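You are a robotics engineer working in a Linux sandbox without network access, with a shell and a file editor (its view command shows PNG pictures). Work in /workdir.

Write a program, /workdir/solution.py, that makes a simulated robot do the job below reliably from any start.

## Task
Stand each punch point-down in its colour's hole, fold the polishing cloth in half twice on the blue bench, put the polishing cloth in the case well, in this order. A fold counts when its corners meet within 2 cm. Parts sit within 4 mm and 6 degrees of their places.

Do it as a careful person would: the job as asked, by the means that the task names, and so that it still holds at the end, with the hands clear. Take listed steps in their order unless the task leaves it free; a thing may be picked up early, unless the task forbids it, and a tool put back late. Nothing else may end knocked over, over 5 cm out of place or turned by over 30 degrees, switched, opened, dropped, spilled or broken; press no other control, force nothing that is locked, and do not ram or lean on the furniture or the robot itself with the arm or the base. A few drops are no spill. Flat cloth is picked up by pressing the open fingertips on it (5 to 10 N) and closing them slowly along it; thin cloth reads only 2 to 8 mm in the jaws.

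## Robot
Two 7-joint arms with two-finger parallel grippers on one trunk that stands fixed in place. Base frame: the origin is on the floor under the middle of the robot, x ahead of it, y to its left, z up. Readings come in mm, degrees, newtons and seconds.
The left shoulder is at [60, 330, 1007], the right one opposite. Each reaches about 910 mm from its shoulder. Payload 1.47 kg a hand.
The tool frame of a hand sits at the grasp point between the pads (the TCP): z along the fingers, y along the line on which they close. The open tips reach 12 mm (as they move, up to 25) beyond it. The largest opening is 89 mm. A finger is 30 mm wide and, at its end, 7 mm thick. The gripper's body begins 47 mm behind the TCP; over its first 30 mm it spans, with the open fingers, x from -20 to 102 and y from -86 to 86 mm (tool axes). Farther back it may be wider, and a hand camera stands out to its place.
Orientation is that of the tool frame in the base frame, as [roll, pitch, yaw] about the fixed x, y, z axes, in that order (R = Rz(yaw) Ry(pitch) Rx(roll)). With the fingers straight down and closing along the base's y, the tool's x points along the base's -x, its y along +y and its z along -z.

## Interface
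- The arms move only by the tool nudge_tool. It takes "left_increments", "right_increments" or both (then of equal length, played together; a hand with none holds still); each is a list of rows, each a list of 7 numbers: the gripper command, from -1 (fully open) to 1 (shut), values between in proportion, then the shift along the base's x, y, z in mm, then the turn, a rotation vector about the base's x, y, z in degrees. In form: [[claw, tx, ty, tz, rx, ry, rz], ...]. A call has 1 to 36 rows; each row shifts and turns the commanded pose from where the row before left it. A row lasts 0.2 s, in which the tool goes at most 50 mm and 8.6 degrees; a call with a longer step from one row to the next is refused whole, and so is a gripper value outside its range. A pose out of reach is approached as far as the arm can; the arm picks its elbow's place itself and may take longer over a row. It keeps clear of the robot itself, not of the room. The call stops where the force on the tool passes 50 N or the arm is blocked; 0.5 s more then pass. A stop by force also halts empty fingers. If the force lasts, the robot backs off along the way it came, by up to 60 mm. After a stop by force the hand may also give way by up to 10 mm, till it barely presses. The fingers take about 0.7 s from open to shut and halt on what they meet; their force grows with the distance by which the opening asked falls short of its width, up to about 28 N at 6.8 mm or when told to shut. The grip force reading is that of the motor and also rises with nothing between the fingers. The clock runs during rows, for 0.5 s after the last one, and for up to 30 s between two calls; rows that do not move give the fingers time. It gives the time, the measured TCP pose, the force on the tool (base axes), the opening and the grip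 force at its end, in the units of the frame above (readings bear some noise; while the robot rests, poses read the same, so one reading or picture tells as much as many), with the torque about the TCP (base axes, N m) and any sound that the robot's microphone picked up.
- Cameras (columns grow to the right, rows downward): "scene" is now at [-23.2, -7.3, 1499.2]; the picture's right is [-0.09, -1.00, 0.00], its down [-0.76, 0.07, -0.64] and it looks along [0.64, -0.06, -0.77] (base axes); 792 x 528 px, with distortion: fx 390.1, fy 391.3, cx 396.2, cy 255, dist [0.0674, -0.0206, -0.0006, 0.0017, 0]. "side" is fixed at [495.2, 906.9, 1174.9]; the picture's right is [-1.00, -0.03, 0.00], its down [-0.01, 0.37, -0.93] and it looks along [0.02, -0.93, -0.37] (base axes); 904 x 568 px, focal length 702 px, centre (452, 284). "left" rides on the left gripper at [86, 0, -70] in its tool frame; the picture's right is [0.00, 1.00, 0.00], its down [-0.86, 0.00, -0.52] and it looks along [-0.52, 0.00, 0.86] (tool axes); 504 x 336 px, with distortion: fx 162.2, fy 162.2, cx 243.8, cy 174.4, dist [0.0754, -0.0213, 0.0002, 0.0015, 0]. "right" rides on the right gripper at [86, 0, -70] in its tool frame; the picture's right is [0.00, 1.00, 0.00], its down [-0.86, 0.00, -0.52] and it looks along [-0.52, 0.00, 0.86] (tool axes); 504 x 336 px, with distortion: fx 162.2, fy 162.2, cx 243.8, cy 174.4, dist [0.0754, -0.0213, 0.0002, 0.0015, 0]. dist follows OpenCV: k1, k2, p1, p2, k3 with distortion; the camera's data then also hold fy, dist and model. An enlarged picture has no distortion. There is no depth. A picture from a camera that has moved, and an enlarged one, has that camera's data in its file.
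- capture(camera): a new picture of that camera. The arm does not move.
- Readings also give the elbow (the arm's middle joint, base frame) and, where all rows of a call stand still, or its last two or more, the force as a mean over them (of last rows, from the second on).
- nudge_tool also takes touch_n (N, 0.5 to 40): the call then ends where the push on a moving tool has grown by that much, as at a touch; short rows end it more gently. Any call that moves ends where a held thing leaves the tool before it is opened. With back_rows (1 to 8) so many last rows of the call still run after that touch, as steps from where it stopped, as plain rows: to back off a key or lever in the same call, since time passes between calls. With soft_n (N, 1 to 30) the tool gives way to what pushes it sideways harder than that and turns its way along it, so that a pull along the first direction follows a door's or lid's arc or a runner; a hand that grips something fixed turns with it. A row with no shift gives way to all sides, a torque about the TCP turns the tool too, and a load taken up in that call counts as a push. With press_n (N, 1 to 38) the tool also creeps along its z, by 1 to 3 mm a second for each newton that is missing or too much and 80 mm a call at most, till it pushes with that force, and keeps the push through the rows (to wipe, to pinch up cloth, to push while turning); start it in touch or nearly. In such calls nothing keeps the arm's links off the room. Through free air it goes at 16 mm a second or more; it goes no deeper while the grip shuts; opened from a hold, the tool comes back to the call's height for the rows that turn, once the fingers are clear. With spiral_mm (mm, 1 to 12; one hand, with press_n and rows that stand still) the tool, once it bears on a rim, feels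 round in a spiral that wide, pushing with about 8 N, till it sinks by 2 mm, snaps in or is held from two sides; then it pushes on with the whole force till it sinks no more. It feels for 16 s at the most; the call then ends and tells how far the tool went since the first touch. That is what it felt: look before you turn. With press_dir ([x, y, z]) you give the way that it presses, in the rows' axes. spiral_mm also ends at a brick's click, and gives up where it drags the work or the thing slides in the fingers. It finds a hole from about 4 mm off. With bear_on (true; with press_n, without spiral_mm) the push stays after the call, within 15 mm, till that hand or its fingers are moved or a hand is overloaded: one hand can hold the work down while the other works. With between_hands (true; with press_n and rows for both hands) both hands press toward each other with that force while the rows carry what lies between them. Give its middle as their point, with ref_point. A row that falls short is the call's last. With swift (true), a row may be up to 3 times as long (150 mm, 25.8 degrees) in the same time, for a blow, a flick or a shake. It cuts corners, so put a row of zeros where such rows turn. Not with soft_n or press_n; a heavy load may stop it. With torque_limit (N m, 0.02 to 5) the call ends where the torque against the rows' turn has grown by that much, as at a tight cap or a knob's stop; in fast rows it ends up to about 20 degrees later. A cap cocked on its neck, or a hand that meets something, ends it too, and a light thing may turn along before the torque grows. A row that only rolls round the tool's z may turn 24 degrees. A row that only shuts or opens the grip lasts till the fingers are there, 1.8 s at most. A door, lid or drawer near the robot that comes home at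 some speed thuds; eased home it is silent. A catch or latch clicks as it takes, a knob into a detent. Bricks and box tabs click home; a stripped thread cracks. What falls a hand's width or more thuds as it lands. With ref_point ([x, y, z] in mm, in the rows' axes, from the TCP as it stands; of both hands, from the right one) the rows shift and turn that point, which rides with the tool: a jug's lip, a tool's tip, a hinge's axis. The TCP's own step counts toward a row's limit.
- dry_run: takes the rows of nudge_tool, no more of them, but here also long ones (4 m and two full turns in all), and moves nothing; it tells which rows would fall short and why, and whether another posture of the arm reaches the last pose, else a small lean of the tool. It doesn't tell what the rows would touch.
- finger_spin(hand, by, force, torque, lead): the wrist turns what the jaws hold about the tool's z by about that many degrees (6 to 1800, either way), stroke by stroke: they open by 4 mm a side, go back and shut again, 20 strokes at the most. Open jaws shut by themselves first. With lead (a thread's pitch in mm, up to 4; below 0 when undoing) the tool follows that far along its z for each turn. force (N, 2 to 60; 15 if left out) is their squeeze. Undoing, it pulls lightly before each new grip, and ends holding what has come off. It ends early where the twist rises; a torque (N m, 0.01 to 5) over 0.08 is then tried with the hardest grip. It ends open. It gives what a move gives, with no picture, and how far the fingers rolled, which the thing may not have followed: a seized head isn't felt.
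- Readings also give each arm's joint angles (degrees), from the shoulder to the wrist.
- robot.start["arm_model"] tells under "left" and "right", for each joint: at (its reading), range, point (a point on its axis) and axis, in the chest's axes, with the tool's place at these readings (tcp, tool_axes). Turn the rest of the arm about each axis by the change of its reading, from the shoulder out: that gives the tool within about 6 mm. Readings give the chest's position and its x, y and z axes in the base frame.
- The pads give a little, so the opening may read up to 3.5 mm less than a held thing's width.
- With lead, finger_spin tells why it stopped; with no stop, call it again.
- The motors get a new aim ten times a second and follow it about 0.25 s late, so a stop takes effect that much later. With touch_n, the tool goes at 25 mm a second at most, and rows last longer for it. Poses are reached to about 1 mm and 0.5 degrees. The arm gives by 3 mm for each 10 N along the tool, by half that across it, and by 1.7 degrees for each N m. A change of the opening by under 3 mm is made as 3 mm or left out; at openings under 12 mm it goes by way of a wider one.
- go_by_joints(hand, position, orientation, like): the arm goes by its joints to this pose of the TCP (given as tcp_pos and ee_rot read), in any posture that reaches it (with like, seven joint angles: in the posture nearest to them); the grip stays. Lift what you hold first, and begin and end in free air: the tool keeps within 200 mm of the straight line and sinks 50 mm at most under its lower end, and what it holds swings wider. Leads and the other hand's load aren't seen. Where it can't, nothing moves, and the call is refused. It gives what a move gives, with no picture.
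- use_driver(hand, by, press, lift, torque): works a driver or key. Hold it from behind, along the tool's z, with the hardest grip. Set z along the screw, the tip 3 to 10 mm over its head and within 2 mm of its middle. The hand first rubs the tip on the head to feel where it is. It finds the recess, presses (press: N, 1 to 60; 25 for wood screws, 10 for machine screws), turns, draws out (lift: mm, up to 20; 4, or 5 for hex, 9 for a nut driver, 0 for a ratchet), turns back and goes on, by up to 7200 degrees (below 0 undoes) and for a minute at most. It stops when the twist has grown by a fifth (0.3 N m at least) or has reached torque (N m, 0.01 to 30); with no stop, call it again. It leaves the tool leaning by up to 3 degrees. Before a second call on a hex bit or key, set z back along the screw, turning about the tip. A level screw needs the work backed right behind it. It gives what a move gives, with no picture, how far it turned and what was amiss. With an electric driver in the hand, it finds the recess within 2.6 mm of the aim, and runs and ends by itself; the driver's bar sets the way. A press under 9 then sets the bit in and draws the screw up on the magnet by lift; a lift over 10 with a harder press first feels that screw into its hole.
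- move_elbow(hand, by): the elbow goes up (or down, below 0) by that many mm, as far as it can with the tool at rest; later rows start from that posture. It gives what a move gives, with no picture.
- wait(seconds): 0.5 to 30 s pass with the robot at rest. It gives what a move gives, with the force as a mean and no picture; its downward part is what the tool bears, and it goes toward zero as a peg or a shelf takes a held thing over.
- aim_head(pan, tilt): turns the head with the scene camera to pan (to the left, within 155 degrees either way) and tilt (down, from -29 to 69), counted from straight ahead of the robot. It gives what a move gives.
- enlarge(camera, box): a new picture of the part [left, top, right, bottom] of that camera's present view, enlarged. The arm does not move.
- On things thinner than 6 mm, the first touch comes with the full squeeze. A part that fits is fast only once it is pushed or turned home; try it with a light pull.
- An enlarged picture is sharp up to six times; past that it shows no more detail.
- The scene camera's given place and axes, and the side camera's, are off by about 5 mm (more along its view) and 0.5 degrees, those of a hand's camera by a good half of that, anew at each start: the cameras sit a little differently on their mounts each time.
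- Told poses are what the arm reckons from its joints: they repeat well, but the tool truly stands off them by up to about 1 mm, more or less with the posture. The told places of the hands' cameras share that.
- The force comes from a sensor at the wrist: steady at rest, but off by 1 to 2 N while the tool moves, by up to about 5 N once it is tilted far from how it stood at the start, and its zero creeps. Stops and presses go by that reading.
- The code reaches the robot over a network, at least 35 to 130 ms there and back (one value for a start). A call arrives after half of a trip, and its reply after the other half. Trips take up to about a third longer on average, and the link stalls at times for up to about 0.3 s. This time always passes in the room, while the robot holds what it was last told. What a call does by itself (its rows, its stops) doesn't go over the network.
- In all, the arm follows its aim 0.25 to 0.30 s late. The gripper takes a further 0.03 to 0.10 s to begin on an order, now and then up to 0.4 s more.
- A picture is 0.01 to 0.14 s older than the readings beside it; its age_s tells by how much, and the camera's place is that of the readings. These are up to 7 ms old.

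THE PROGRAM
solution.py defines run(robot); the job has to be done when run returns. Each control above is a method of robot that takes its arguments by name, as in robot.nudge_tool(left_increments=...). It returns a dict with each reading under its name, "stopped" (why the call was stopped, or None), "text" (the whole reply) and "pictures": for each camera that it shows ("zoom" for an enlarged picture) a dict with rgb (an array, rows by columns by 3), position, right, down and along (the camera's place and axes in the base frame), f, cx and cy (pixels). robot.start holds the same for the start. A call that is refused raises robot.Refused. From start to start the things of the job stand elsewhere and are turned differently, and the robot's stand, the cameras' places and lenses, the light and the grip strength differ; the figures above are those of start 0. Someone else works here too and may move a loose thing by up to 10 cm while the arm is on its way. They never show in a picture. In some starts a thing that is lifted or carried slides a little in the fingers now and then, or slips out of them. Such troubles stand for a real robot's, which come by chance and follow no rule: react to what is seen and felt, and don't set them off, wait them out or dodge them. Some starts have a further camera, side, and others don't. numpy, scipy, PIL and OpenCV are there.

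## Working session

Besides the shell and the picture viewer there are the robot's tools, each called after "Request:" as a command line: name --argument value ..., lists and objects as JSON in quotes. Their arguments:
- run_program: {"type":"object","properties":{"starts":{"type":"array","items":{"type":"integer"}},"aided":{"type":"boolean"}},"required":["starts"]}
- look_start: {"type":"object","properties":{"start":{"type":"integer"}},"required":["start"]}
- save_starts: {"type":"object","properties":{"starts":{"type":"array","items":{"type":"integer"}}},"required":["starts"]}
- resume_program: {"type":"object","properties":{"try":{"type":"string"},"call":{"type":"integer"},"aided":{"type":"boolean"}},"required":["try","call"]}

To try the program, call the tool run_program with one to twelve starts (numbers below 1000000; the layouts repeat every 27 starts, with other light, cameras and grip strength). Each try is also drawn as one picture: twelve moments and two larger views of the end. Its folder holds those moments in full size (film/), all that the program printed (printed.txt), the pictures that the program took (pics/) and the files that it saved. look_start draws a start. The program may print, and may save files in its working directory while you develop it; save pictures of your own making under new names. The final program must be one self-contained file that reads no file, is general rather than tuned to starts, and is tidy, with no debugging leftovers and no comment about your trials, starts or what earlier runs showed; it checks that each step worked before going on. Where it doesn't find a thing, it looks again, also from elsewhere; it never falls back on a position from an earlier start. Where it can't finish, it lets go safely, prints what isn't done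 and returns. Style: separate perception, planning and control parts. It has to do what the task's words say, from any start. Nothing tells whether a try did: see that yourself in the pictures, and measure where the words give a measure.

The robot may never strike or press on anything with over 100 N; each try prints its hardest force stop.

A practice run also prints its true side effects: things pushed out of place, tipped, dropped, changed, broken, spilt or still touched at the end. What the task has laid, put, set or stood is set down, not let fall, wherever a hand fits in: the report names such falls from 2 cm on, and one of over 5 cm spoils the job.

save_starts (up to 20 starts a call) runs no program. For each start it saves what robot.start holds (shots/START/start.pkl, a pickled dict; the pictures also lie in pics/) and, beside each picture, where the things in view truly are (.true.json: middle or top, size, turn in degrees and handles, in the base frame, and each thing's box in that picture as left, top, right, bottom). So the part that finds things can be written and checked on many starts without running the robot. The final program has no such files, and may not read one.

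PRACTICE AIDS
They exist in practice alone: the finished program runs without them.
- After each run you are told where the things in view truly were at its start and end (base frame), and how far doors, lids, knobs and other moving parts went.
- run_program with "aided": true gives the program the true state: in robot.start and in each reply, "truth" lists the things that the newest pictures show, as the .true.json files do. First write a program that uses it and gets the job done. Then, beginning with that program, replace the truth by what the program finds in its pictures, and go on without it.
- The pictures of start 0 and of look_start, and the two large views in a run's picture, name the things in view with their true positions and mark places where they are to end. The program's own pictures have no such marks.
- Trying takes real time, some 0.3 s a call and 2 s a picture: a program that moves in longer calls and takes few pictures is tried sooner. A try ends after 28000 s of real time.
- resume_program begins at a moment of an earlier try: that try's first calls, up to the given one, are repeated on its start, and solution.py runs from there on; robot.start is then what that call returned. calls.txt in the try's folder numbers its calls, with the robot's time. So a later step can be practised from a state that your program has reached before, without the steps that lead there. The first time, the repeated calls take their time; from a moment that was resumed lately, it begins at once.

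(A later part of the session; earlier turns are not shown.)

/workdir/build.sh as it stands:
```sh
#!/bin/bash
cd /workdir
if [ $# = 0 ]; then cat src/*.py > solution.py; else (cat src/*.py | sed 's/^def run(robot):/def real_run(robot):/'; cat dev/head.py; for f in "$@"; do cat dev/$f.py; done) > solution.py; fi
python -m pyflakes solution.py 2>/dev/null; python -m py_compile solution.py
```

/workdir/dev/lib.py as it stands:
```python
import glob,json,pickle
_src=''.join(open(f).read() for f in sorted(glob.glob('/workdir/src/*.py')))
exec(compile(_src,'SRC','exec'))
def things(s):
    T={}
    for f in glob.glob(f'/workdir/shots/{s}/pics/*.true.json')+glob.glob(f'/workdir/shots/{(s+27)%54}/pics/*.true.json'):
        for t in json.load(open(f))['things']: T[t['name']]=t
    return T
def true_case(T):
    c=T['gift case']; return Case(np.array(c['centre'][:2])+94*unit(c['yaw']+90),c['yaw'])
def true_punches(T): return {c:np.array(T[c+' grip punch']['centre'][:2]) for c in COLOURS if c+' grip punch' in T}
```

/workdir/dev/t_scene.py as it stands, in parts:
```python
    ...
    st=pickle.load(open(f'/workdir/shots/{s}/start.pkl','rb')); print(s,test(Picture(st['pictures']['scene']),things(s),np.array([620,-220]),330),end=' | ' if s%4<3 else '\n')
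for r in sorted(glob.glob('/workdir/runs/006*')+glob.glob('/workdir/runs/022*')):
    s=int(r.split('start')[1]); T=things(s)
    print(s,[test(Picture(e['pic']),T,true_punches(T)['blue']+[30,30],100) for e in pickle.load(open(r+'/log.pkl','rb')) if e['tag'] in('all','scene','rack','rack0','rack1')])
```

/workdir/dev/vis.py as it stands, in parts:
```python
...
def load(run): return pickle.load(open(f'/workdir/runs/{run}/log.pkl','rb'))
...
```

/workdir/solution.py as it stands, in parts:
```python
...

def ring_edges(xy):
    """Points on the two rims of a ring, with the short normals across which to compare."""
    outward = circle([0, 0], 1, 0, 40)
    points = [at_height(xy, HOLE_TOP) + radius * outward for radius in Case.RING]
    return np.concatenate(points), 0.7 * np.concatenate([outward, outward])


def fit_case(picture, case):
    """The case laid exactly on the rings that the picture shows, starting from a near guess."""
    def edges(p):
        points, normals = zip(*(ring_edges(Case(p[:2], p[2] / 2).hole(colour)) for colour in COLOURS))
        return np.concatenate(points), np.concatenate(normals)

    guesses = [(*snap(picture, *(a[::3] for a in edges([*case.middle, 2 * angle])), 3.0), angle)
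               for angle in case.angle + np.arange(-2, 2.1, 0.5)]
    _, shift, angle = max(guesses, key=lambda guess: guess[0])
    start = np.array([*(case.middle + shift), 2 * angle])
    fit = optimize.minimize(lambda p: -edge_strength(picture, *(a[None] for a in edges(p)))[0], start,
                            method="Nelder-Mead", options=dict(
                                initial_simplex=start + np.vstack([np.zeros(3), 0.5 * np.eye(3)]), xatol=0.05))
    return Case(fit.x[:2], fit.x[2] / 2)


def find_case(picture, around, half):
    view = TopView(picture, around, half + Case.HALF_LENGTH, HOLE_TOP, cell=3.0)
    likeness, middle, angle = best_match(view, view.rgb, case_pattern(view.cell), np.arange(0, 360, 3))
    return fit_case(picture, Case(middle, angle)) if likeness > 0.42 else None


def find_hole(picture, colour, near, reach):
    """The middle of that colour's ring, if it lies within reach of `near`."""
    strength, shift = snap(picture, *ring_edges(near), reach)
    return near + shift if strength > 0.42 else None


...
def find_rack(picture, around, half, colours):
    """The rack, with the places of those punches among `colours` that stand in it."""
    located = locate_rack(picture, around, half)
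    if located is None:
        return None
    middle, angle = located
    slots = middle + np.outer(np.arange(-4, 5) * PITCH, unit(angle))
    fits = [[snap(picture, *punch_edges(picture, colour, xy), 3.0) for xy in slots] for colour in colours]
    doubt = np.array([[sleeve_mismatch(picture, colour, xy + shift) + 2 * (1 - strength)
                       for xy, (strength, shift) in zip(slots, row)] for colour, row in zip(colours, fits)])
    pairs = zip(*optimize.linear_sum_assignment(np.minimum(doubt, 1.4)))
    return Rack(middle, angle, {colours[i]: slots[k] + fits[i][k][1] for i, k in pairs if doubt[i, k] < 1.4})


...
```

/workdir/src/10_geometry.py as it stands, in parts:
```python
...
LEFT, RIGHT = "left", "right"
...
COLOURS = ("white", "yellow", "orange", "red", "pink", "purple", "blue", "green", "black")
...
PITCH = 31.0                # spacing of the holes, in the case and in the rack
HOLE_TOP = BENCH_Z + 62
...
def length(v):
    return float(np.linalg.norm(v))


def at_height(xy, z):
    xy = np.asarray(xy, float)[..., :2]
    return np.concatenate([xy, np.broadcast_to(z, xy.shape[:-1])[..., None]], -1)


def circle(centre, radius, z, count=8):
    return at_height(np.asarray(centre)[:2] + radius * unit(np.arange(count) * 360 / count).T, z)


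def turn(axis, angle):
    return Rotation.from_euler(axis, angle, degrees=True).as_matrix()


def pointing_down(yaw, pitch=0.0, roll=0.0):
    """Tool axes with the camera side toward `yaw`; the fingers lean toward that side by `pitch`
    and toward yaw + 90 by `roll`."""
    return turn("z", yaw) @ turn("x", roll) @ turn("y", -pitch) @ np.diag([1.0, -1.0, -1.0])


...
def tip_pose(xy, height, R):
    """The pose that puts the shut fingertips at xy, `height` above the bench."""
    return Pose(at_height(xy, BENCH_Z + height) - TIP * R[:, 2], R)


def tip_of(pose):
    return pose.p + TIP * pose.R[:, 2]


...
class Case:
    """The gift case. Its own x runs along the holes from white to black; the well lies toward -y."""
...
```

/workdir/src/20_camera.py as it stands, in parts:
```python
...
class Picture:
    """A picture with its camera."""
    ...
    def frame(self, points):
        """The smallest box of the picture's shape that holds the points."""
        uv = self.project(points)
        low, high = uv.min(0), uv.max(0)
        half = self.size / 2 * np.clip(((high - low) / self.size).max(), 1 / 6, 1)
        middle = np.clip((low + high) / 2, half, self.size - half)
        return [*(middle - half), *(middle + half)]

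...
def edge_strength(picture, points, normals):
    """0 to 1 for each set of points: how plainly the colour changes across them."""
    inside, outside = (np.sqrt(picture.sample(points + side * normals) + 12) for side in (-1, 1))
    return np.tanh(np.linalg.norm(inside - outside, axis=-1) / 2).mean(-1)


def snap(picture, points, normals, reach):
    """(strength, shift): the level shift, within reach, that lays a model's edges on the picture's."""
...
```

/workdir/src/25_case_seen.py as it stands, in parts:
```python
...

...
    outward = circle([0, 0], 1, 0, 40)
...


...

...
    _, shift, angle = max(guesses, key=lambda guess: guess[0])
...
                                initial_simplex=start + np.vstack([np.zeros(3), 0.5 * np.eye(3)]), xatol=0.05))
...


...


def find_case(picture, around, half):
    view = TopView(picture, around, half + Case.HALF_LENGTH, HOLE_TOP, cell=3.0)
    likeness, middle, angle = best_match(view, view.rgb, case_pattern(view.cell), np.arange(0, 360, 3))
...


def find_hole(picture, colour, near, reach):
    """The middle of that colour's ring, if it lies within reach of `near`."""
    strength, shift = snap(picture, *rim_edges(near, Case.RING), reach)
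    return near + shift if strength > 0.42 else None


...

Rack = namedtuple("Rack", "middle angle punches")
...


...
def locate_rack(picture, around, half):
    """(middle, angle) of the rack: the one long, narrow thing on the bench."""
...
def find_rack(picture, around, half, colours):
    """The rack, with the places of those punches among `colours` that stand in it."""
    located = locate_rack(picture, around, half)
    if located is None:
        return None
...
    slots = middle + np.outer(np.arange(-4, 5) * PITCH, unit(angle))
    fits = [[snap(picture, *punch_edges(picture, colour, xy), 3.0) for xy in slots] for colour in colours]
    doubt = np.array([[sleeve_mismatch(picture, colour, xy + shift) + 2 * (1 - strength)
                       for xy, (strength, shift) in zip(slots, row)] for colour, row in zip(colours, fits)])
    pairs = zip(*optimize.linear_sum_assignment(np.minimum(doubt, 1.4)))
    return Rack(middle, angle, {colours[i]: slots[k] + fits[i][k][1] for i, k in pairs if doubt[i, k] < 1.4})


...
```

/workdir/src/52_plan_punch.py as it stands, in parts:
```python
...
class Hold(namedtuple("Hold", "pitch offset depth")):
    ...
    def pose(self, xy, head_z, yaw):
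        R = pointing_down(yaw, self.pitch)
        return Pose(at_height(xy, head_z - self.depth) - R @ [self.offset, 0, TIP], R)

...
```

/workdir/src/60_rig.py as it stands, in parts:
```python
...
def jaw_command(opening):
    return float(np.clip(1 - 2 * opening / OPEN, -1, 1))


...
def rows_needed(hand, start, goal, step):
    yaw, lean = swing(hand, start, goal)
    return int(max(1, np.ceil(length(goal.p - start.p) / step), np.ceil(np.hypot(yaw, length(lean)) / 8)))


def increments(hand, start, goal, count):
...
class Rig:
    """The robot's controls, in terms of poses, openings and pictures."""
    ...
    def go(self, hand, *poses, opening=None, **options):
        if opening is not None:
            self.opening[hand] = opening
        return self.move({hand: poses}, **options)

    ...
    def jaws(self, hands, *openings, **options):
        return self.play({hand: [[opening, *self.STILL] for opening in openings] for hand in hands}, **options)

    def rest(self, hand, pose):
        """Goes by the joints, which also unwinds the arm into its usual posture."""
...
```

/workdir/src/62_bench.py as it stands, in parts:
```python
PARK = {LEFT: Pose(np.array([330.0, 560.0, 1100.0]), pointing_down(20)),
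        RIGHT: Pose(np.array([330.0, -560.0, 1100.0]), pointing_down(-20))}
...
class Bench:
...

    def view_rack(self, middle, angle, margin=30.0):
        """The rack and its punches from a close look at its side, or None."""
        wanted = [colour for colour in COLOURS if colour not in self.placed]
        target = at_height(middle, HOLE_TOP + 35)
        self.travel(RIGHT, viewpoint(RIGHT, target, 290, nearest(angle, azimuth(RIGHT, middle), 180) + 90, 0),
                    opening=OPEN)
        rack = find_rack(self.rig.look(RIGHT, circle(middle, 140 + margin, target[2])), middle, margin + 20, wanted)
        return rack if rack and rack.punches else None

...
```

```bash
cd /workdir; python - <<'E'
s=open('src/25_case_seen.py').read()
a=s.index('def fit_case'); b=s.index('def find_case')
s=s[:a]+'''def fit_edges(picture, points, normals, middle, angle, reach):
    """(middle, angle) that lay the edges of a thing, given in its own frame, on those in the picture."""
    def placed(middle, angle):
        R = turn("z", angle)
        return points @ R.T + at_height(middle, 0), normals @ R.T

    guesses = [(*snap(picture, *(a[::3] for a in placed(middle, angle + off)), reach), angle + off)
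               for off in np.arange(-2, 2.1, 0.5)]
    _, shift, angle = max(guesses, key=lambda guess: guess[0])
    start = np.array([*(middle + shift), 2 * angle])
    fit = optimize.minimize(lambda p: -edge_strength(picture, *(a[None] for a in placed(p[:2], p[2] / 2)))[0],
                            start, method="Nelder-Mead", options=dict(
                                initial_simplex=start + np.vstack([np.zeros(3), 0.5 * np.eye(3)]), xatol=0.05))
    return fit.x[:2], fit.x[2] / 2


def row_edges(radii):
    """The rims of a row of nine holes, in the row's own frame."""
    rims = [rim_edges([k * PITCH, 0], radii) for k in range(-4, 5)]
    return [np.concatenate(part) for part in zip(*rims)]


'''+s[b:]
s=s.replace('''def ring_edges(xy):
    """Points on the two rims of a ring, with the short normals across which to compare."""
    outward = circle([0, 0], 1, 0, 40)
    points = [at_height(xy, HOLE_TOP) + radius * outward for radius in Case.RING]
    return np.concatenate(points), 0.7 * np.concatenate([outward, outward])
''','''def rim_edges(xy, radii):
    """Points on circles round a hole, with the short normals across which to compare."""
    outward = circle([0, 0], 1, 0, 40)
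    points = [at_height(xy, HOLE_TOP) + radius * outward for radius in radii]
    return np.concatenate(points), 0.7 * np.concatenate([outward] * len(radii))
''')
s=s.replace("return fit_case(picture, Case(middle, angle)) if likeness > 0.42 else None","return Case(*fit_edges(picture, *row_edges(Case.RING), middle, angle, 3.0)) if likeness > 0.42 else None")
s=s.replace("*ring_edges(near), reach","*rim_edges(near, Case.RING), reach")
s=s.replace('''    middle, angle = located
''','''    middle, angle = fit_edges(picture, *row_edges([RACK_HOLE_RADIUS]), *located, 13.0)
''')
s=s.replace('''Rack = namedtuple("Rack", "middle angle punches")
''','''Rack = namedtuple("Rack", "middle angle punches")
RACK_HOLE_RADIUS = 7.8
''')
open('src/25_case_seen.py','w').write(s)
E
cat > dev/t_rack.py <<'E'
from lib import *
import lib,time
np.set_printoptions(precision=1,suppress=True,linewidth=200)
for r in sorted(glob.glob('/workdir/runs/022*')+glob.glob('/workdir/runs/023*')):
    s=int(r.split('start')[1])%27; T=things(s); P=true_punches(T)
    for e in [e for e in pickle.load(open(r+'/log.pkl','rb')) if e['tag'] in('rack','view_rack') and e['pic'].get('dist') is None][:2]:
        p=Picture(e['pic']); t=time.time(); loc=locate_rack(p,P['blue'],60); k=find_rack(p,P['blue'],60,COLOURS)
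        print(r[-12:],loc[0]-P['blue'],k.middle-P['blue'],len(k.punches),max(length(k.punches[c]-P[c]) for c in k.punches).__round__(1),[round(float(edge_strength(p,*[a[None] for a in (row_edges([q])[0]@turn('z',k.angle).T+at_height(k.middle,0),row_edges([q])[1]@turn('z',k.angle).T)])[0]),2) for q in (7,7.4,7.8,8.2,8.6)],'%.1fs'%(time.time()-t))
E
cd dev; python t_rack.py
```

```text
s/022_start0 [-0.4  1.5] [-2.   0.8] 9 2.4 [0.71, 0.74, 0.75, 0.68, 0.51] 0.8s
/022_start20 [ 0.2 -2.5] [-0.  -2.6] 9 3.0 [0.7, 0.75, 0.77, 0.73, 0.53] 0.7s
s/022_start5 [2.2 3.1] [-3.5  3.4] 9 5.4 [0.68, 0.72, 0.71, 0.63, 0.48] 0.7s
/023_start11 [ 1.8 -1.2] [ 1.5 -1.7] 9 3.8 [0.61, 0.71, 0.73, 0.69, 0.6] 0.8s
/023_start47 [2.5 0.2] [ 0.1 -1.2] 9 3.9 [0.63, 0.63, 0.62, 0.55, 0.48] 0.7s
s/023_start5 [2.2 3.1] [-3.8  3.8] 9 5.6 [0.66, 0.7, 0.7, 0.63, 0.49] 0.7s
s/023_start5 [2.2 3.1] [-4.1  3.4] 8 5.9 [0.63, 0.65, 0.64, 0.59, 0.51] 0.7s
```

```bash
cd /workdir; cat > dev/k1.py <<'E'
def trial(S):
    rig=Rig(S); rig.rest(LEFT,PARK[LEFT]); rig.rest(RIGHT,PARK[RIGHT])
    rig.jaws([LEFT,RIGHT],60)
    def dry(h,poses):
        rows=[]; at=rig.pose(h)
        for p in poses:
            rows+=[[jaw_command(60),*map(float,r)] for r in increments(h,at,p,rows_needed(h,at,p,48))]; at=p
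        return S.dry_run(**{h+'_increments':rows[:36]})['text']
    c=np.array([520,300.]); H=130
    first=True
    for yr,pr in((90,45),(90,35),(-90,-25),(90,25)):
        if pr<0 and yr<0: rig.go(RIGHT,tip_pose([450,0],250,pointing_down(45,20)),tip_pose(c-[0,155],H+50,pointing_down(yr,pr)),tip_pose(c-[0,55],H,pointing_down(yr,pr)))
        else: rig.go(RIGHT,tip_pose([450,100],250,pointing_down(yr,pr)),tip_pose(c-[0,55],H,pointing_down(yr,pr)))
        print('right',yr,pr,tip_of(rig.pose(RIGHT)).round(),S.last['right_joint angles'])
        for yl,pl in((-90,55),(-90,45),(-90,35),(90,-25),(90,-15)):
            R=pointing_down(yl,pl); rig.go(LEFT,tip_pose(c+[0,280],H,R))
            rows=[[jaw_command(60),0,-10,0,0,0,0]]*27
            t=S.dry_run(left_increments=rows)['text']; print('   left',yl,pl,t[:400 if first else 130].replace('\n',' ')); first=False
E
./build.sh k1
```

```text
(no output)
```

Request:
run_program --starts '[16]'

```text
start 16: the program ran to its end; ended at 86 s after 47 calls; force stops 0; side effects: none; picture: runs/024_start16/film.png
truly, at the start (base frame, mm): gift case middle [697.0, -49.0, 771.0], turned -169.0 degrees; white grip punch middle [671.0, -369.0, 802.0], turned -89.0 degrees; yellow grip punch middle [547.0, -372.0, 804.0], turned -89.0 degrees; orange grip punch middle [733.0, -367.0, 806.0], turned -89.0 degrees; red grip punch middle [609.0, -370.0, 808.0], turned -89.0 degrees; pink grip punch middle [764.0, -366.0, 810.0], turned -89.0 degrees; purple grip punch middle [517.0, -372.0, 812.0], turned -89.0 degrees; blue grip punch middle [641.0, -369.0, 814.0], turned -89.0 degrees; green grip punch middle [702.0, -368.0, 816.0], turned -89.0 degrees; black grip punch middle [579.0, -371.0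, 818.0], turned -89.0 degrees; polishing cloth middle [531.0, 209.0, 756.0], its own corners [[541.0, 264.0, 741.0], [602.0, 203.0, 773.0], [623.0, 123.0, 741.0], [427.0, 215.0, 741.0]], 37% lying open; blue bench top [805.0, 50.0, 740.0], turned -90.0 degrees; case well top [693.0, -31.0, 746.0], turned -169.0 degrees
truly, at the end (base frame, mm): gift case middle [697.0, -49.0, 771.0], turned -169.0 degrees; white grip punch middle [671.0, -369.0, 802.0], turned -89.0 degrees; yellow grip punch middle [547.0, -372.0, 804.0], turned -89.0 degrees; orange grip punch middle [733.0, -367.0, 806.0], turned -89.0 degrees; red grip punch middle [609.0, -370.0, 808.0], turned -89.0 degrees; pink grip punch middle [764.0, -366.0, 810.0], turned -89.0 degrees; purple grip punch middle [517.0, -372.0, 812.0], turned -89.0 degrees; blue grip punch middle [641.0, -369.0, 814.0], turned -89.0 degrees; green grip punch middle [702.0, -368.0, 816.0], turned -89.0 degrees; black grip punch middle [579.0, -371.0, 818.0], turned -89.0 degrees; polishing cloth middle [531.0, 209.0, 756.0], its own corners [[541.0, 264.0, 741.0], [602.0, 203.0, 773.0], [623.0, 123.0, 741.0], [427.0, 215.0, 741.0]], 37% lying open; blue bench top [805.0, 50.0, 740.0], turned -90.0 degrees; case well top [693.0, -31.0, 746.0], turned -169.0 degrees
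right 90 45 [521. 244. 869.] [48.7, 38.3, -5.2, 87.9, 64.3, 36.8, -92.4]
   left -90 55 every row is in reach
   left -90 45 every row is in reach
   left -90 35 every row is in reach
   left 90 -25 every row is in reach
   left 90 -15 every row is in reach
right 90 35 [519. 245. 870.] [52.5, 39.7, -8.9, 83.0, 48.2, 40.1, -76.3]
   left -90 55 every row is in reach
   left -90 45 every row is in reach
   left -90 35 every row is in reach
   left 90 -25 every row is in reach
   left 90 -15 every row is in reach
right -90 -25 [520. 245. 871.] [64.1, 46.4, -27.1, 72.1, 46.4, 53.9, 112.9]
   left -90 55 every row is in reach
   left -90 45 every row is in reach
   left -90 35 every row is in reach
   left 90 -25 every row is in reach
   left 90 -15 every row is in reach
right 90 25 [521. 245. 874.] [53.8, 43.9, -10.7, 72.3, 32.0, 49.8, -60.7]
   left -90 55 every row is in reach
   left -90 45 every row is in reach
   left -90 35 every row is in reach
   left 90 -25 every row is in reach
   left 90 -15 every row is in reach
sim 86.2 real 118 calls 47
```

```bash
cd /workdir; ls; ls src dev runs | head -150; wc -l src/*.py dev/*.py; cat build.sh
```

```text
__pycache__
build.sh
dev
pics
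runs
shots
solution.py
src
start0
v
dev:
base.py
c2.py
c3.py
c4.py
c5.py
c6.py
c7.py
c8.py
c9.py
cl.py
e1.py
e10.py
e11.py
e12.py
e2.py
e3.py
e4.py
e5.py
e6.py
e7.py
e8.py
e9.py
head.py
k1.py
lib.py
m.py
p1.py
p2.py
show.py
t_case.py
t_corner.py
t_plan.py
t_rack.py
t_scene.py
vis.py

runs:
003_start5
004_start5
005_start1
005_start4
005_start9
006_start0
006_start10
006_start16
006_start2
006_start20
006_start26
006_start7
006_start8
007_start16
007_start26
007_start7
008_start2
008_start25
008_start7
009_start25
010_start16
010_start2
010_start7
011_start16
011_start25
011_start7
012_start16
012_start26
012_start7
013_start7
014_start7
015_start16
015_start26
015_start7
016_start16
017_start16
018_start16
019_start16
020_start16
021_start16
022_start0
022_start20
022_start5
023_start11
023_start47
023_start5
024_start16

src:
10_geometry.py
20_camera.py
25_case_seen.py
30_cloth_seen.py
50_plan_reach.py
52_plan_punch.py
60_rig.py
62_bench.py
70_punches.py
   144 src/10_geometry.py
   108 src/20_camera.py
   161 src/25_case_seen.py
    61 src/30_cloth_seen.py
    62 src/50_plan_reach.py
    75 src/52_plan_punch.py
   129 src/60_rig.py
    86 src/62_bench.py
   112 src/70_punches.py
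    97 dev/base.py
    71 dev/c2.py
    80 dev/c3.py
    46 dev/c4.py
    79 dev/c5.py
    34 dev/c6.py
    28 dev/c7.py
    18 dev/c8.py
    26 dev/c9.py
    94 dev/cl.py
    16 dev/e1.py
     5 dev/e10.py
     7 dev/e11.py
    13 dev/e12.py
    30 dev/e2.py
    15 dev/e3.py
    28 dev/e4.py
    27 dev/e5.py
    15 dev/e6.py
    15 dev/e7.py
     8 dev/e8.py
     8 dev/e9.py
    43 dev/head.py
    18 dev/k1.py
    11 dev/lib.py
    13 dev/m.py
    34 dev/p1.py
     6 dev/p2.py
    10 dev/show.py
    30 dev/t_case.py
    19 dev/t_corner.py
     8 dev/t_plan.py
     8 dev/t_rack.py
    11 dev/t_scene.py
    19 dev/vis.py
  1928 total
#!/bin/bash
cd /workdir
if [ $# = 0 ]; then cat src/*.py > solution.py; else (cat src/*.py | sed 's/^def run(robot):/def real_run(robot):/'; cat dev/head.py; for f in "$@"; do cat dev/$f.py; done) > solution.py; fi
python -m pyflakes solution.py 2>/dev/null; python -m py_compile solution.py
```

```bash
cd /workdir; cat src/10_geometry.py src/20_camera.py
```

```text
"""Punches into their holes, then the polishing cloth folded twice and laid in the case well.

Units are mm, degrees and newtons; places are in the robot's base frame.
The file has four parts: geometry, perception, planning and control.
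"""
from collections import namedtuple
from copy import copy
from itertools import combinations, product

import cv2
import numpy as np
from scipy import ndimage, optimize
from scipy.sparse.csgraph import dijkstra
from scipy.spatial.transform import Rotation

LEFT, RIGHT = "left", "right"
SHOULDER = {LEFT: np.array([60.0, 330.0, 1007.0]), RIGHT: np.array([60.0, -330.0, 1007.0])}
OPEN = 89.0                 # widest opening of the jaws
TIP = 25.0                  # the shut fingertips stand this far beyond the TCP
CAMERA_IN_TOOL = np.array([86.0, 0.0, -70.0])
CAMERA_AXIS = np.array([-0.517, 0.0, 0.856])
DOWN = [0.0, 0.0, -1.0]

BENCH_Z = 740.0
CLOTH_SIDE = 300.0

COLOURS = ("white", "yellow", "orange", "red", "pink", "purple", "blue", "green", "black")
PUNCH_LENGTH = {colour: 112.0 + 4 * i for i, colour in enumerate(COLOURS)}
PUNCH_RADIUS = 6.0
HEAD_RADIUS = 4.9           # of the flat on the head
SLEEVE = (9.0, 45.0)        # the coloured grip runs between these distances from the head
PITCH = 31.0                # spacing of the holes, in the case and in the rack
HOLE_TOP = BENCH_Z + 62
HOLE_FLOOR = BENCH_Z + 6    # also the floor of the case well
WELL_RIM = BENCH_Z + 32


# ----------------------------------------------------------------------------------------------
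# Geometry
# ----------------------------------------------------------------------------------------------

Pose = namedtuple("Pose", "p R")


def unit(angle):
    return np.array([np.cos(np.radians(angle)), np.sin(np.radians(angle))])


def bearing(v):
    return float(np.degrees(np.arctan2(v[1], v[0])))


def wrap(angle, period=360.0):
    return (angle + period / 2) % period - period / 2


def nearest(angle, to, period):
    """The angle, changed by whole periods so that it lies closest to `to`."""
    return to + wrap(angle - to, period)


def length(v):
    return float(np.linalg.norm(v))


def at_height(xy, z):
    xy = np.asarray(xy, float)[..., :2]
    return np.concatenate([xy, np.broadcast_to(z, xy.shape[:-1])[..., None]], -1)


def circle(centre, radius, z, count=8):
    return at_height(np.asarray(centre)[:2] + radius * unit(np.arange(count) * 360 / count).T, z)


def turn(axis, angle):
    return Rotation.from_euler(axis, angle, degrees=True).as_matrix()


def pointing_down(yaw, pitch=0.0, roll=0.0):
    """Tool axes with the camera side toward `yaw`; the fingers lean toward that side by `pitch`
    and toward yaw + 90 by `roll`."""
    return turn("z", yaw) @ turn("x", roll) @ turn("y", -pitch) @ np.diag([1.0, -1.0, -1.0])


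def yaw_of(R):
    return float(np.degrees(np.arctan2(R[0, 1], -R[1, 1])))


def lean_of(R):
    return float(np.degrees(np.arccos(np.clip(-R[2, 2], -1, 1))))


def azimuth(hand, point):
    return bearing(np.asarray(point)[:2] - SHOULDER[hand][:2])


def tip_pose(xy, height, R):
    """The pose that puts the shut fingertips at xy, `height` above the bench."""
    return Pose(at_height(xy, BENCH_Z + height) - TIP * R[:, 2], R)


def tip_of(pose):
    return pose.p + TIP * pose.R[:, 2]


def tip_reach(opening):
    """How far the fingertips stand beyond the TCP at this opening; they swing on 55 mm links."""
    return np.sqrt(55.0 ** 2 - (opening / 2 - 9.0) ** 2) - 30.0




class Case:
    """The gift case. Its own x runs along the holes from white to black; the well lies toward -y."""

    HALF_LENGTH, BAR_HALF_WIDTH, WELL_MIDDLE, WELL_FRONT = 148.0, 22.0, -113.0, -210.0
    RING = (7.7, 12.6)

    def __init__(self, middle, angle):
        self.middle, self.angle = np.asarray(middle, float), float(angle)
        self.axes = np.array([unit(angle), unit(angle + 90)])

    def place(self, local):
        return self.middle + np.asarray(local, float) @ self.axes

    def local(self, xy):
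        return (np.asarray(xy, float)[..., :2] - self.middle) @ self.axes.T

    def hole(self, colour):
        return self.place([(COLOURS.index(colour) - 4) * PITCH, 0])

    @property
    def well(self):
        return self.place([0, self.WELL_MIDDLE])

    @property
    def corners(self):
        x, back, front = self.HALF_LENGTH, self.BAR_HALF_WIDTH, self.WELL_FRONT
        return self.place([[x, back], [-x, back], [-x, front], [x, front]])


def head_height(colour):
    """Height of the head of a punch that stands in a hole."""
    return HOLE_FLOOR + PUNCH_LENGTH[colour]
# ----------------------------------------------------------------------------------------------
# Perception: pictures in, places out
# ----------------------------------------------------------------------------------------------

class Picture:
    """A picture with its camera."""

    def __init__(self, data):
        self.rgb = np.asarray(data["rgb"], np.float32)
        self.position = np.array(data["position"], float)
        self.axes = np.array([data["right"], data["down"], data["along"]], float)
        self.focal = np.array([data["f"], data.get("fy") or data["f"]], float)
        self.centre = np.array([data["cx"], data["cy"]], float)
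        self.dist = data.get("dist")
        self.size = np.array(self.rgb.shape[1::-1])

    def project(self, points):
        local = (np.asarray(points, float) - self.position) @ self.axes.T
        depth = np.maximum(local[..., 2], 1e-3)
        x, y = local[..., 0] / depth, local[..., 1] / depth
        if self.dist is not None:
            k1, k2, p1, p2, k3 = self.dist
            r = np.minimum(x * x + y * y, 4.0)
            gain = 1 + k1 * r + k2 * r ** 2 + k3 * r ** 3
            x, y = (x * gain + 2 * p1 * x * y + p2 * (r + 2 * x * x),
                    y * gain + p1 * (r + 2 * y * y) + 2 * p2 * x * y)
        return np.stack([x, y], -1) * self.focal + self.centre

    def meet(self, seen_at, other):
        """Where the rays to these points end on their level if the camera truly stands like `other`."""
        rays = (seen_at - self.position) @ self.axes.T @ other.axes
        return other.position + rays * ((seen_at[..., 2] - other.position[2]) / rays[..., 2])[..., None]

    def frame(self, points):
        """The smallest box of the picture's shape that holds the points."""
        uv = self.project(points)
        low, high = uv.min(0), uv.max(0)
        half = self.size / 2 * np.clip(((high - low) / self.size).max(), 1 / 6, 1)
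        middle = np.clip((low + high) / 2, half, self.size - half)
        return [*(middle - half), *(middle + half)]

    def shifted(self, error):
        """The same picture, its camera moved (mm) and turned (degrees) along its own axes."""
        other = copy(self)
        other.position = self.position + error[:3] @ self.axes
        other.axes = self.axes @ Rotation.from_rotvec(error[3:] @ self.axes, degrees=True).as_matrix().T
        return other

    def sample(self, points):
        """Colours at a grid of points in space; black outside the picture."""
        uv = np.clip(self.project(points), -9, 9999).astype(np.float32)
        return cv2.remap(self.rgb, uv[..., 0], uv[..., 1], cv2.INTER_LINEAR)


class TopView:
    """A picture redrawn on a level plane: rows run along x, columns along y."""

    def __init__(self, picture, centre, half, z, cell=1.0):
        count = int(2 * half / cell)
        self.cell = cell
        self.origin = np.asarray(centre, float)[:2] - (count - 1) * cell / 2
        self.xy = self.origin + cell * np.stack(np.indices((count, count)), -1)
        self.rgb = picture.sample(at_height(self.xy, z))

    def contour(self, mask):
        """Counter-clockwise outline of the largest patch in the mask, or None."""
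        found, _ = cv2.findContours(mask.astype(np.uint8), cv2.RETR_EXTERNAL, cv2.CHAIN_APPROX_NONE)
        if not found:
            return None
        points = self.origin + self.cell * max(found, key=cv2.contourArea)[:, 0, ::-1]
        return points if cv2.contourArea(points.astype(np.float32), True) > 0 else points[::-1]




def best_match(view, image, pattern, angles, measure=cv2.TM_CCOEFF_NORMED):
    """(likeness, middle, angle) of the place where an image drawn on the view looks most like the pattern."""
    count = len(image)
    best = (-np.inf, None, None)
    for angle in angles:
        spin = cv2.getRotationMatrix2D(((count - 1) / 2,) * 2, float(angle), 1.0)
        turned = cv2.warpAffine(image, spin, (count, count), flags=cv2.WARP_INVERSE_MAP | cv2.INTER_LINEAR)
        _, likeness, _, corner = cv2.minMaxLoc(cv2.matchTemplate(turned, pattern, measure))
        if likeness > best[0]:
            column, row = spin @ [corner[0] + (pattern.shape[1] - 1) / 2, corner[1] + (pattern.shape[0] - 1) / 2, 1]
            best = (likeness, view.origin + view.cell * np.array([row, column]), float(angle))
    return best


def pattern_grid(half_length, half_width, cell):
    rows, columns = (np.arange(-int(half / cell), int(half / cell) + 1) * cell for half in (half_length, half_width))
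    return np.stack(np.meshgrid(rows, columns, indexing="ij"), -1)


def edge_strength(picture, points, normals):
    """0 to 1 for each set of points: how plainly the colour changes across them."""
    inside, outside = (np.sqrt(picture.sample(points + side * normals) + 12) for side in (-1, 1))
    return np.tanh(np.linalg.norm(inside - outside, axis=-1) / 2).mean(-1)


def snap(picture, points, normals, reach):
    """(strength, shift): the level shift, within reach, that lays a model's edges on the picture's."""
    shift = np.zeros(3)
    for half, step in ((reach, 0.5), (0.6, 0.1)):
        shifts = shift + at_height(pattern_grid(half, half, step).reshape(-1, 2), 0)
        strength = edge_strength(picture, points + shifts[:, None], normals)
        shift = shifts[np.argmax(strength)]
    return float(strength.max()), shift[:2]
```

```bash
cd /workdir; cat src/30_cloth_seen.py src/50_plan_reach.py src/60_rig.py
```

```text
def is_cloth(rgb):
    r, g, b = np.moveaxis(cv2.GaussianBlur(rgb, (0, 0), 0.7), -1, 0)
    return (g - b > 0.25 * g + 4) & (g > 0.62 * r)


Corner = namedtuple("Corner", "point inward index doubt")


class Outline:
    """The cloth's silhouette on the bench, as counter-clockwise points 1 mm apart."""

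    def __init__(self, contour):
        smooth = ndimage.gaussian_filter1d(contour, 1.2, axis=0, mode="wrap")
        closed = np.vstack([smooth, smooth[:1]])
        run = np.r_[0, np.cumsum(np.linalg.norm(np.diff(closed, axis=0), axis=1))]
        steps = np.arange(0, run[-1], 1.0)
        self.points = np.stack([np.interp(steps, run, closed[:, i]) for i in (0, 1)], 1)
        moments = cv2.moments(self.points.astype(np.float32))
        self.area = moments["m00"]
        self.centre = np.array([moments["m10"], moments["m01"]]) / self.area
        self.corners = self._corners()

    def arc(self, start, stop):
        return self.points.take(np.arange(start, stop), axis=0, mode="wrap")

    def _turning(self, span):
        ahead = np.roll(self.points, -span, 0) - self.points
        behind = self.points - np.roll(self.points, span, 0)
        return wrap(np.degrees(np.arctan2(*ahead.T[::-1]) - np.arctan2(*behind.T[::-1])))

    def _corners(self):
        """Convex bends of the outline. A real corner of the cloth is a crisp right angle with
        straight sides; `doubt` grows as a bend departs from that."""
        fine, medium, coarse = self._turning(8), self._turning(22), self._turning(45)
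        strength = fine + medium
        peaks = (strength == ndimage.maximum_filter1d(strength, 41, mode="wrap")) & (medium > 28)
        found = []
        for i in np.flatnonzero(peaks):
            ends = self.arc(i - 25, i + 26)[[0, -1]]
            chord = bearing(ends[1] - ends[0])
            doubt = (0.4 * abs(fine[i] - 82) + 0.4 * abs(medium[i] - 87) + 0.3 * abs(coarse[i] - 89))
            found.append(Corner(self.points[i], chord + 90, int(i), float(doubt)))
        return found

    def depth(self, point):
        """How far inside the outline the point lies."""
        return cv2.pointPolygonTest(self.points.astype(np.float32), tuple(map(float, point)), True)


def find_cloth(picture, around, half, hidden=None):
    """Outline of the cloth near `around`; `hidden` masks places where yellow is not the cloth."""
    view = TopView(picture, around, half, BENCH_Z + 2, cell=max(0.5, half / 400))
    mask = is_cloth(view.rgb)
    if hidden is not None:
        mask &= ~hidden(view.xy)
    contour = view.contour(ndimage.binary_opening(mask, iterations=1))
    if contour is None or cv2.contourArea(contour.astype(np.float32)) < 0.05 * CLOTH_SIDE ** 2:
        return None
    return Outline(contour)




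# ----------------------------------------------------------------------------------------------
# Planning: places in, poses out
# ----------------------------------------------------------------------------------------------

WRIST_REACH = 618.0


def stretch(hand, pose):
    """Distance from the shoulder to the wrist that this pose asks for."""
    along = pose.R[:, 2]
    to_flange = pose.p - 247 * along - SHOULDER[hand]
    across = to_flange - along * (to_flange @ along)
    return length(to_flange - 76 * across / length(across))


def reachable(hand, pose, margin=0.0):
    swivel = abs(wrap(yaw_of(pose.R) - azimuth(hand, pose.p)))
    return stretch(hand, pose) < WRIST_REACH - margin and swivel < 150


def hand_boxes(opening):
    """The gripper as boxes (low, high) in the tool frame; it is the same on both sides of y = 0."""
    tip, gap = tip_reach(opening), opening / 2
    boxes = [((-15.5, gap, tip - far), (15.5, gap + 7 + 0.4 * far, tip - near))
             for near, far in ((0, 8), (8, 16), (16, 26), (26, 40), (40, 72))]
    boxes += [((-20, 0, -77), (20, gap + 44, -47)),      # knuckles
              ((20, 0, -100), (102, 48, -47)),           # camera
              ((-42, 0, -250), (42, 64, -77)),           # housing
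              ((-80, 0, -165), (0, 35, -95))]            # connector
    return np.array(boxes, float)


def clearance(pose, opening, points):
    """Least distance from the gripper to the points."""
    if len(points) == 0:
        return np.inf
    local = (points - pose.p) @ pose.R
    local[:, 1] = np.abs(local[:, 1])
    boxes = hand_boxes(opening)[:, None]
    outside = np.maximum(np.maximum(boxes[:, :, 0] - local, local - boxes[:, :, 1]), 0)
    return float(np.sqrt((outside ** 2).sum(-1).min()))


def punch_points(standing):
    """Points on the surface of standing punches, given as {colour: xy}."""
    rings = [circle(xy, PUNCH_RADIUS + 0.3, head_height(colour) - drop)
             for colour, xy in standing.items() for drop in (0, 7, 15, 30, 50)]
    return np.concatenate(rings) if rings else np.empty((0, 3))


def viewpoint(hand, target, distance, yaw, pitch):
    """A pose whose camera looks at the target from that distance, drawn in toward the arm if need be."""
    R = pointing_down(yaw, pitch)
    pose = Pose(np.asarray(target, float) - R @ (distance * CAMERA_AXIS + CAMERA_IN_TOOL), R)
    inward = -at_height(unit(azimuth(hand, pose.p)), 0)
    for _ in range(40):
        if stretch(hand, pose) < WRIST_REACH - 10:
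            break
        pose = Pose(pose.p + 10 * inward, R)
    return pose


# ----------------------------------------------------------------------------------------------
# Control
# ----------------------------------------------------------------------------------------------

class Failed(Exception):
    """A step of the job could not be done."""


def jaw_command(opening):
    return float(np.clip(1 - 2 * opening / OPEN, -1, 1))


def swing(hand, start, goal):
    """The turn from start to goal as (change of yaw, change of lean); the yaw goes the way round
    that keeps the wrist within its range."""
    yaws = [nearest(yaw_of(pose.R), azimuth(hand, pose.p), 360) for pose in (start, goal)]
    lean = turn("z", -yaws[1]) @ goal.R @ (turn("z", -yaws[0]) @ start.R).T
    return yaws[1] - yaws[0], Rotation.from_matrix(lean).as_rotvec(degrees=True)


def rows_needed(hand, start, goal, step):
    yaw, lean = swing(hand, start, goal)
    return int(max(1, np.ceil(length(goal.p - start.p) / step), np.ceil(np.hypot(yaw, length(lean)) / 8)))


def increments(hand, start, goal, count):
    yaw, lean = swing(hand, start, goal)
    first = yaw_of(start.R)
    axes = [turn("z", first + yaw * s) @ Rotation.from_rotvec(lean * s, degrees=True).as_matrix()
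            @ turn("z", -first) @ start.R for s in np.linspace(0, 1, count + 1)]
    return [[*(goal.p - start.p) / count, *Rotation.from_matrix(b @ a.T).as_rotvec(degrees=True)]
            for a, b in zip(axes, axes[1:])]


class Rig:
    """The robot's controls, in terms of poses, openings and pictures."""

    STILL = [0.0] * 6

    def __init__(self, robot):
        self.robot = robot
        self.state = robot.start
        self.opening = {hand: OPEN for hand in SHOULDER}
        self.mount_error = {hand: np.zeros(6) for hand in SHOULDER}
        self.wide = {}

    def pose(self, hand):
        R = Rotation.from_euler("xyz", self.state[f"{hand}_ee_rot"], degrees=True).as_matrix()
        return Pose(np.array(self.state[f"{hand}_tcp_pos"], float), R)

    def force(self, hand):
        return np.array(self.state[f"{hand}_contact_force"], float)

    def width(self, hand):
        return self.state[f"{hand}_gripper_width"]

    def squeeze(self, hand):
        return self.state[f"{hand}_finger_force"]

    def play(self, rows, **options):
        """Runs rows of [opening, shift, turn] for one or both hands; tells why it stopped, if it did."""
        count = max(map(len, rows.values()))
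        for first in range(0, count, 36):
            part = {hand: own[first:first + 36] for hand, own in rows.items()}
            self.opening.update({hand: own[-1][0] for hand, own in part.items()})
            self.state = self.robot.nudge_tool(**options, **{
                f"{hand}_increments": [[jaw_command(row[0]), *map(float, row[1:])] for row in own]
                for hand, own in part.items()})
            if self.state["stopped"]:
                break
        return self.state["stopped"]

    def move(self, ways, step=48.0, **options):
        """Takes each hand through its list of poses, leg by leg together."""
        rows = {hand: [] for hand in ways}
        at = {hand: self.pose(hand) for hand in ways}
        for leg in range(max(map(len, ways.values()))):
            goal = {hand: way[min(leg, len(way) - 1)] for hand, way in ways.items()}
            count = max(rows_needed(hand, at[hand], goal[hand], step) for hand in ways)
            for hand in ways:
                rows[hand] += [[self.opening[hand], *row] for row in increments(hand, at[hand], goal[hand], count)]
            at = goal
        return self.play(rows, **options)

    def go(self, hand, *poses, opening=None, **options):
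        if opening is not None:
            self.opening[hand] = opening
        return self.move({hand: poses}, **options)

    def arrived(self, hand, pose, within=8.0):
        return length(self.pose(hand).p - pose.p) < within

    def raised(self, hand, by):
        pose = self.pose(hand)
        return Pose(pose.p + [0, 0, by], pose.R)

    def jaws(self, hands, *openings, **options):
        return self.play({hand: [[opening, *self.STILL] for opening in openings] for hand in hands}, **options)

    def rest(self, hand, pose):
        """Goes by the joints, which also unwinds the arm into its usual posture."""
        angles = Rotation.from_matrix(pose.R).as_euler("xyz", degrees=True)
        try:
            self.state = self.robot.go_by_joints(hand=hand, position=pose.p.tolist(), orientation=angles.tolist(),
                                                 like=[0, -10, 0, 100, 0, 90, 0])
        except self.robot.Refused:
            self.go(hand, pose)

    def _picture(self, camera, data):
        picture = Picture(data)
        return picture.shifted(self.mount_error[camera]) if camera in SHOULDER else picture

    def capture(self, camera):
        data = self.robot.capture(camera=camera)["pictures"][camera]
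        self.wide[camera] = Picture(data), self.pose(camera) if camera in SHOULDER else None
        return self._picture(camera, data)

    def look(self, camera, points):
        """An enlarged picture that just holds these points."""
        if camera not in self.wide:
            self.capture(camera)
        wide, then = self.wide[camera]
        if then is not None:
            now = self.pose(camera)
            points = (points - now.p) @ now.R @ then.R.T + then.p
        box = [int(round(edge)) for edge in wide.frame(points)]
        return self._picture(camera, self.robot.enlarge(camera=camera, box=box)["pictures"]["zoom"])
```

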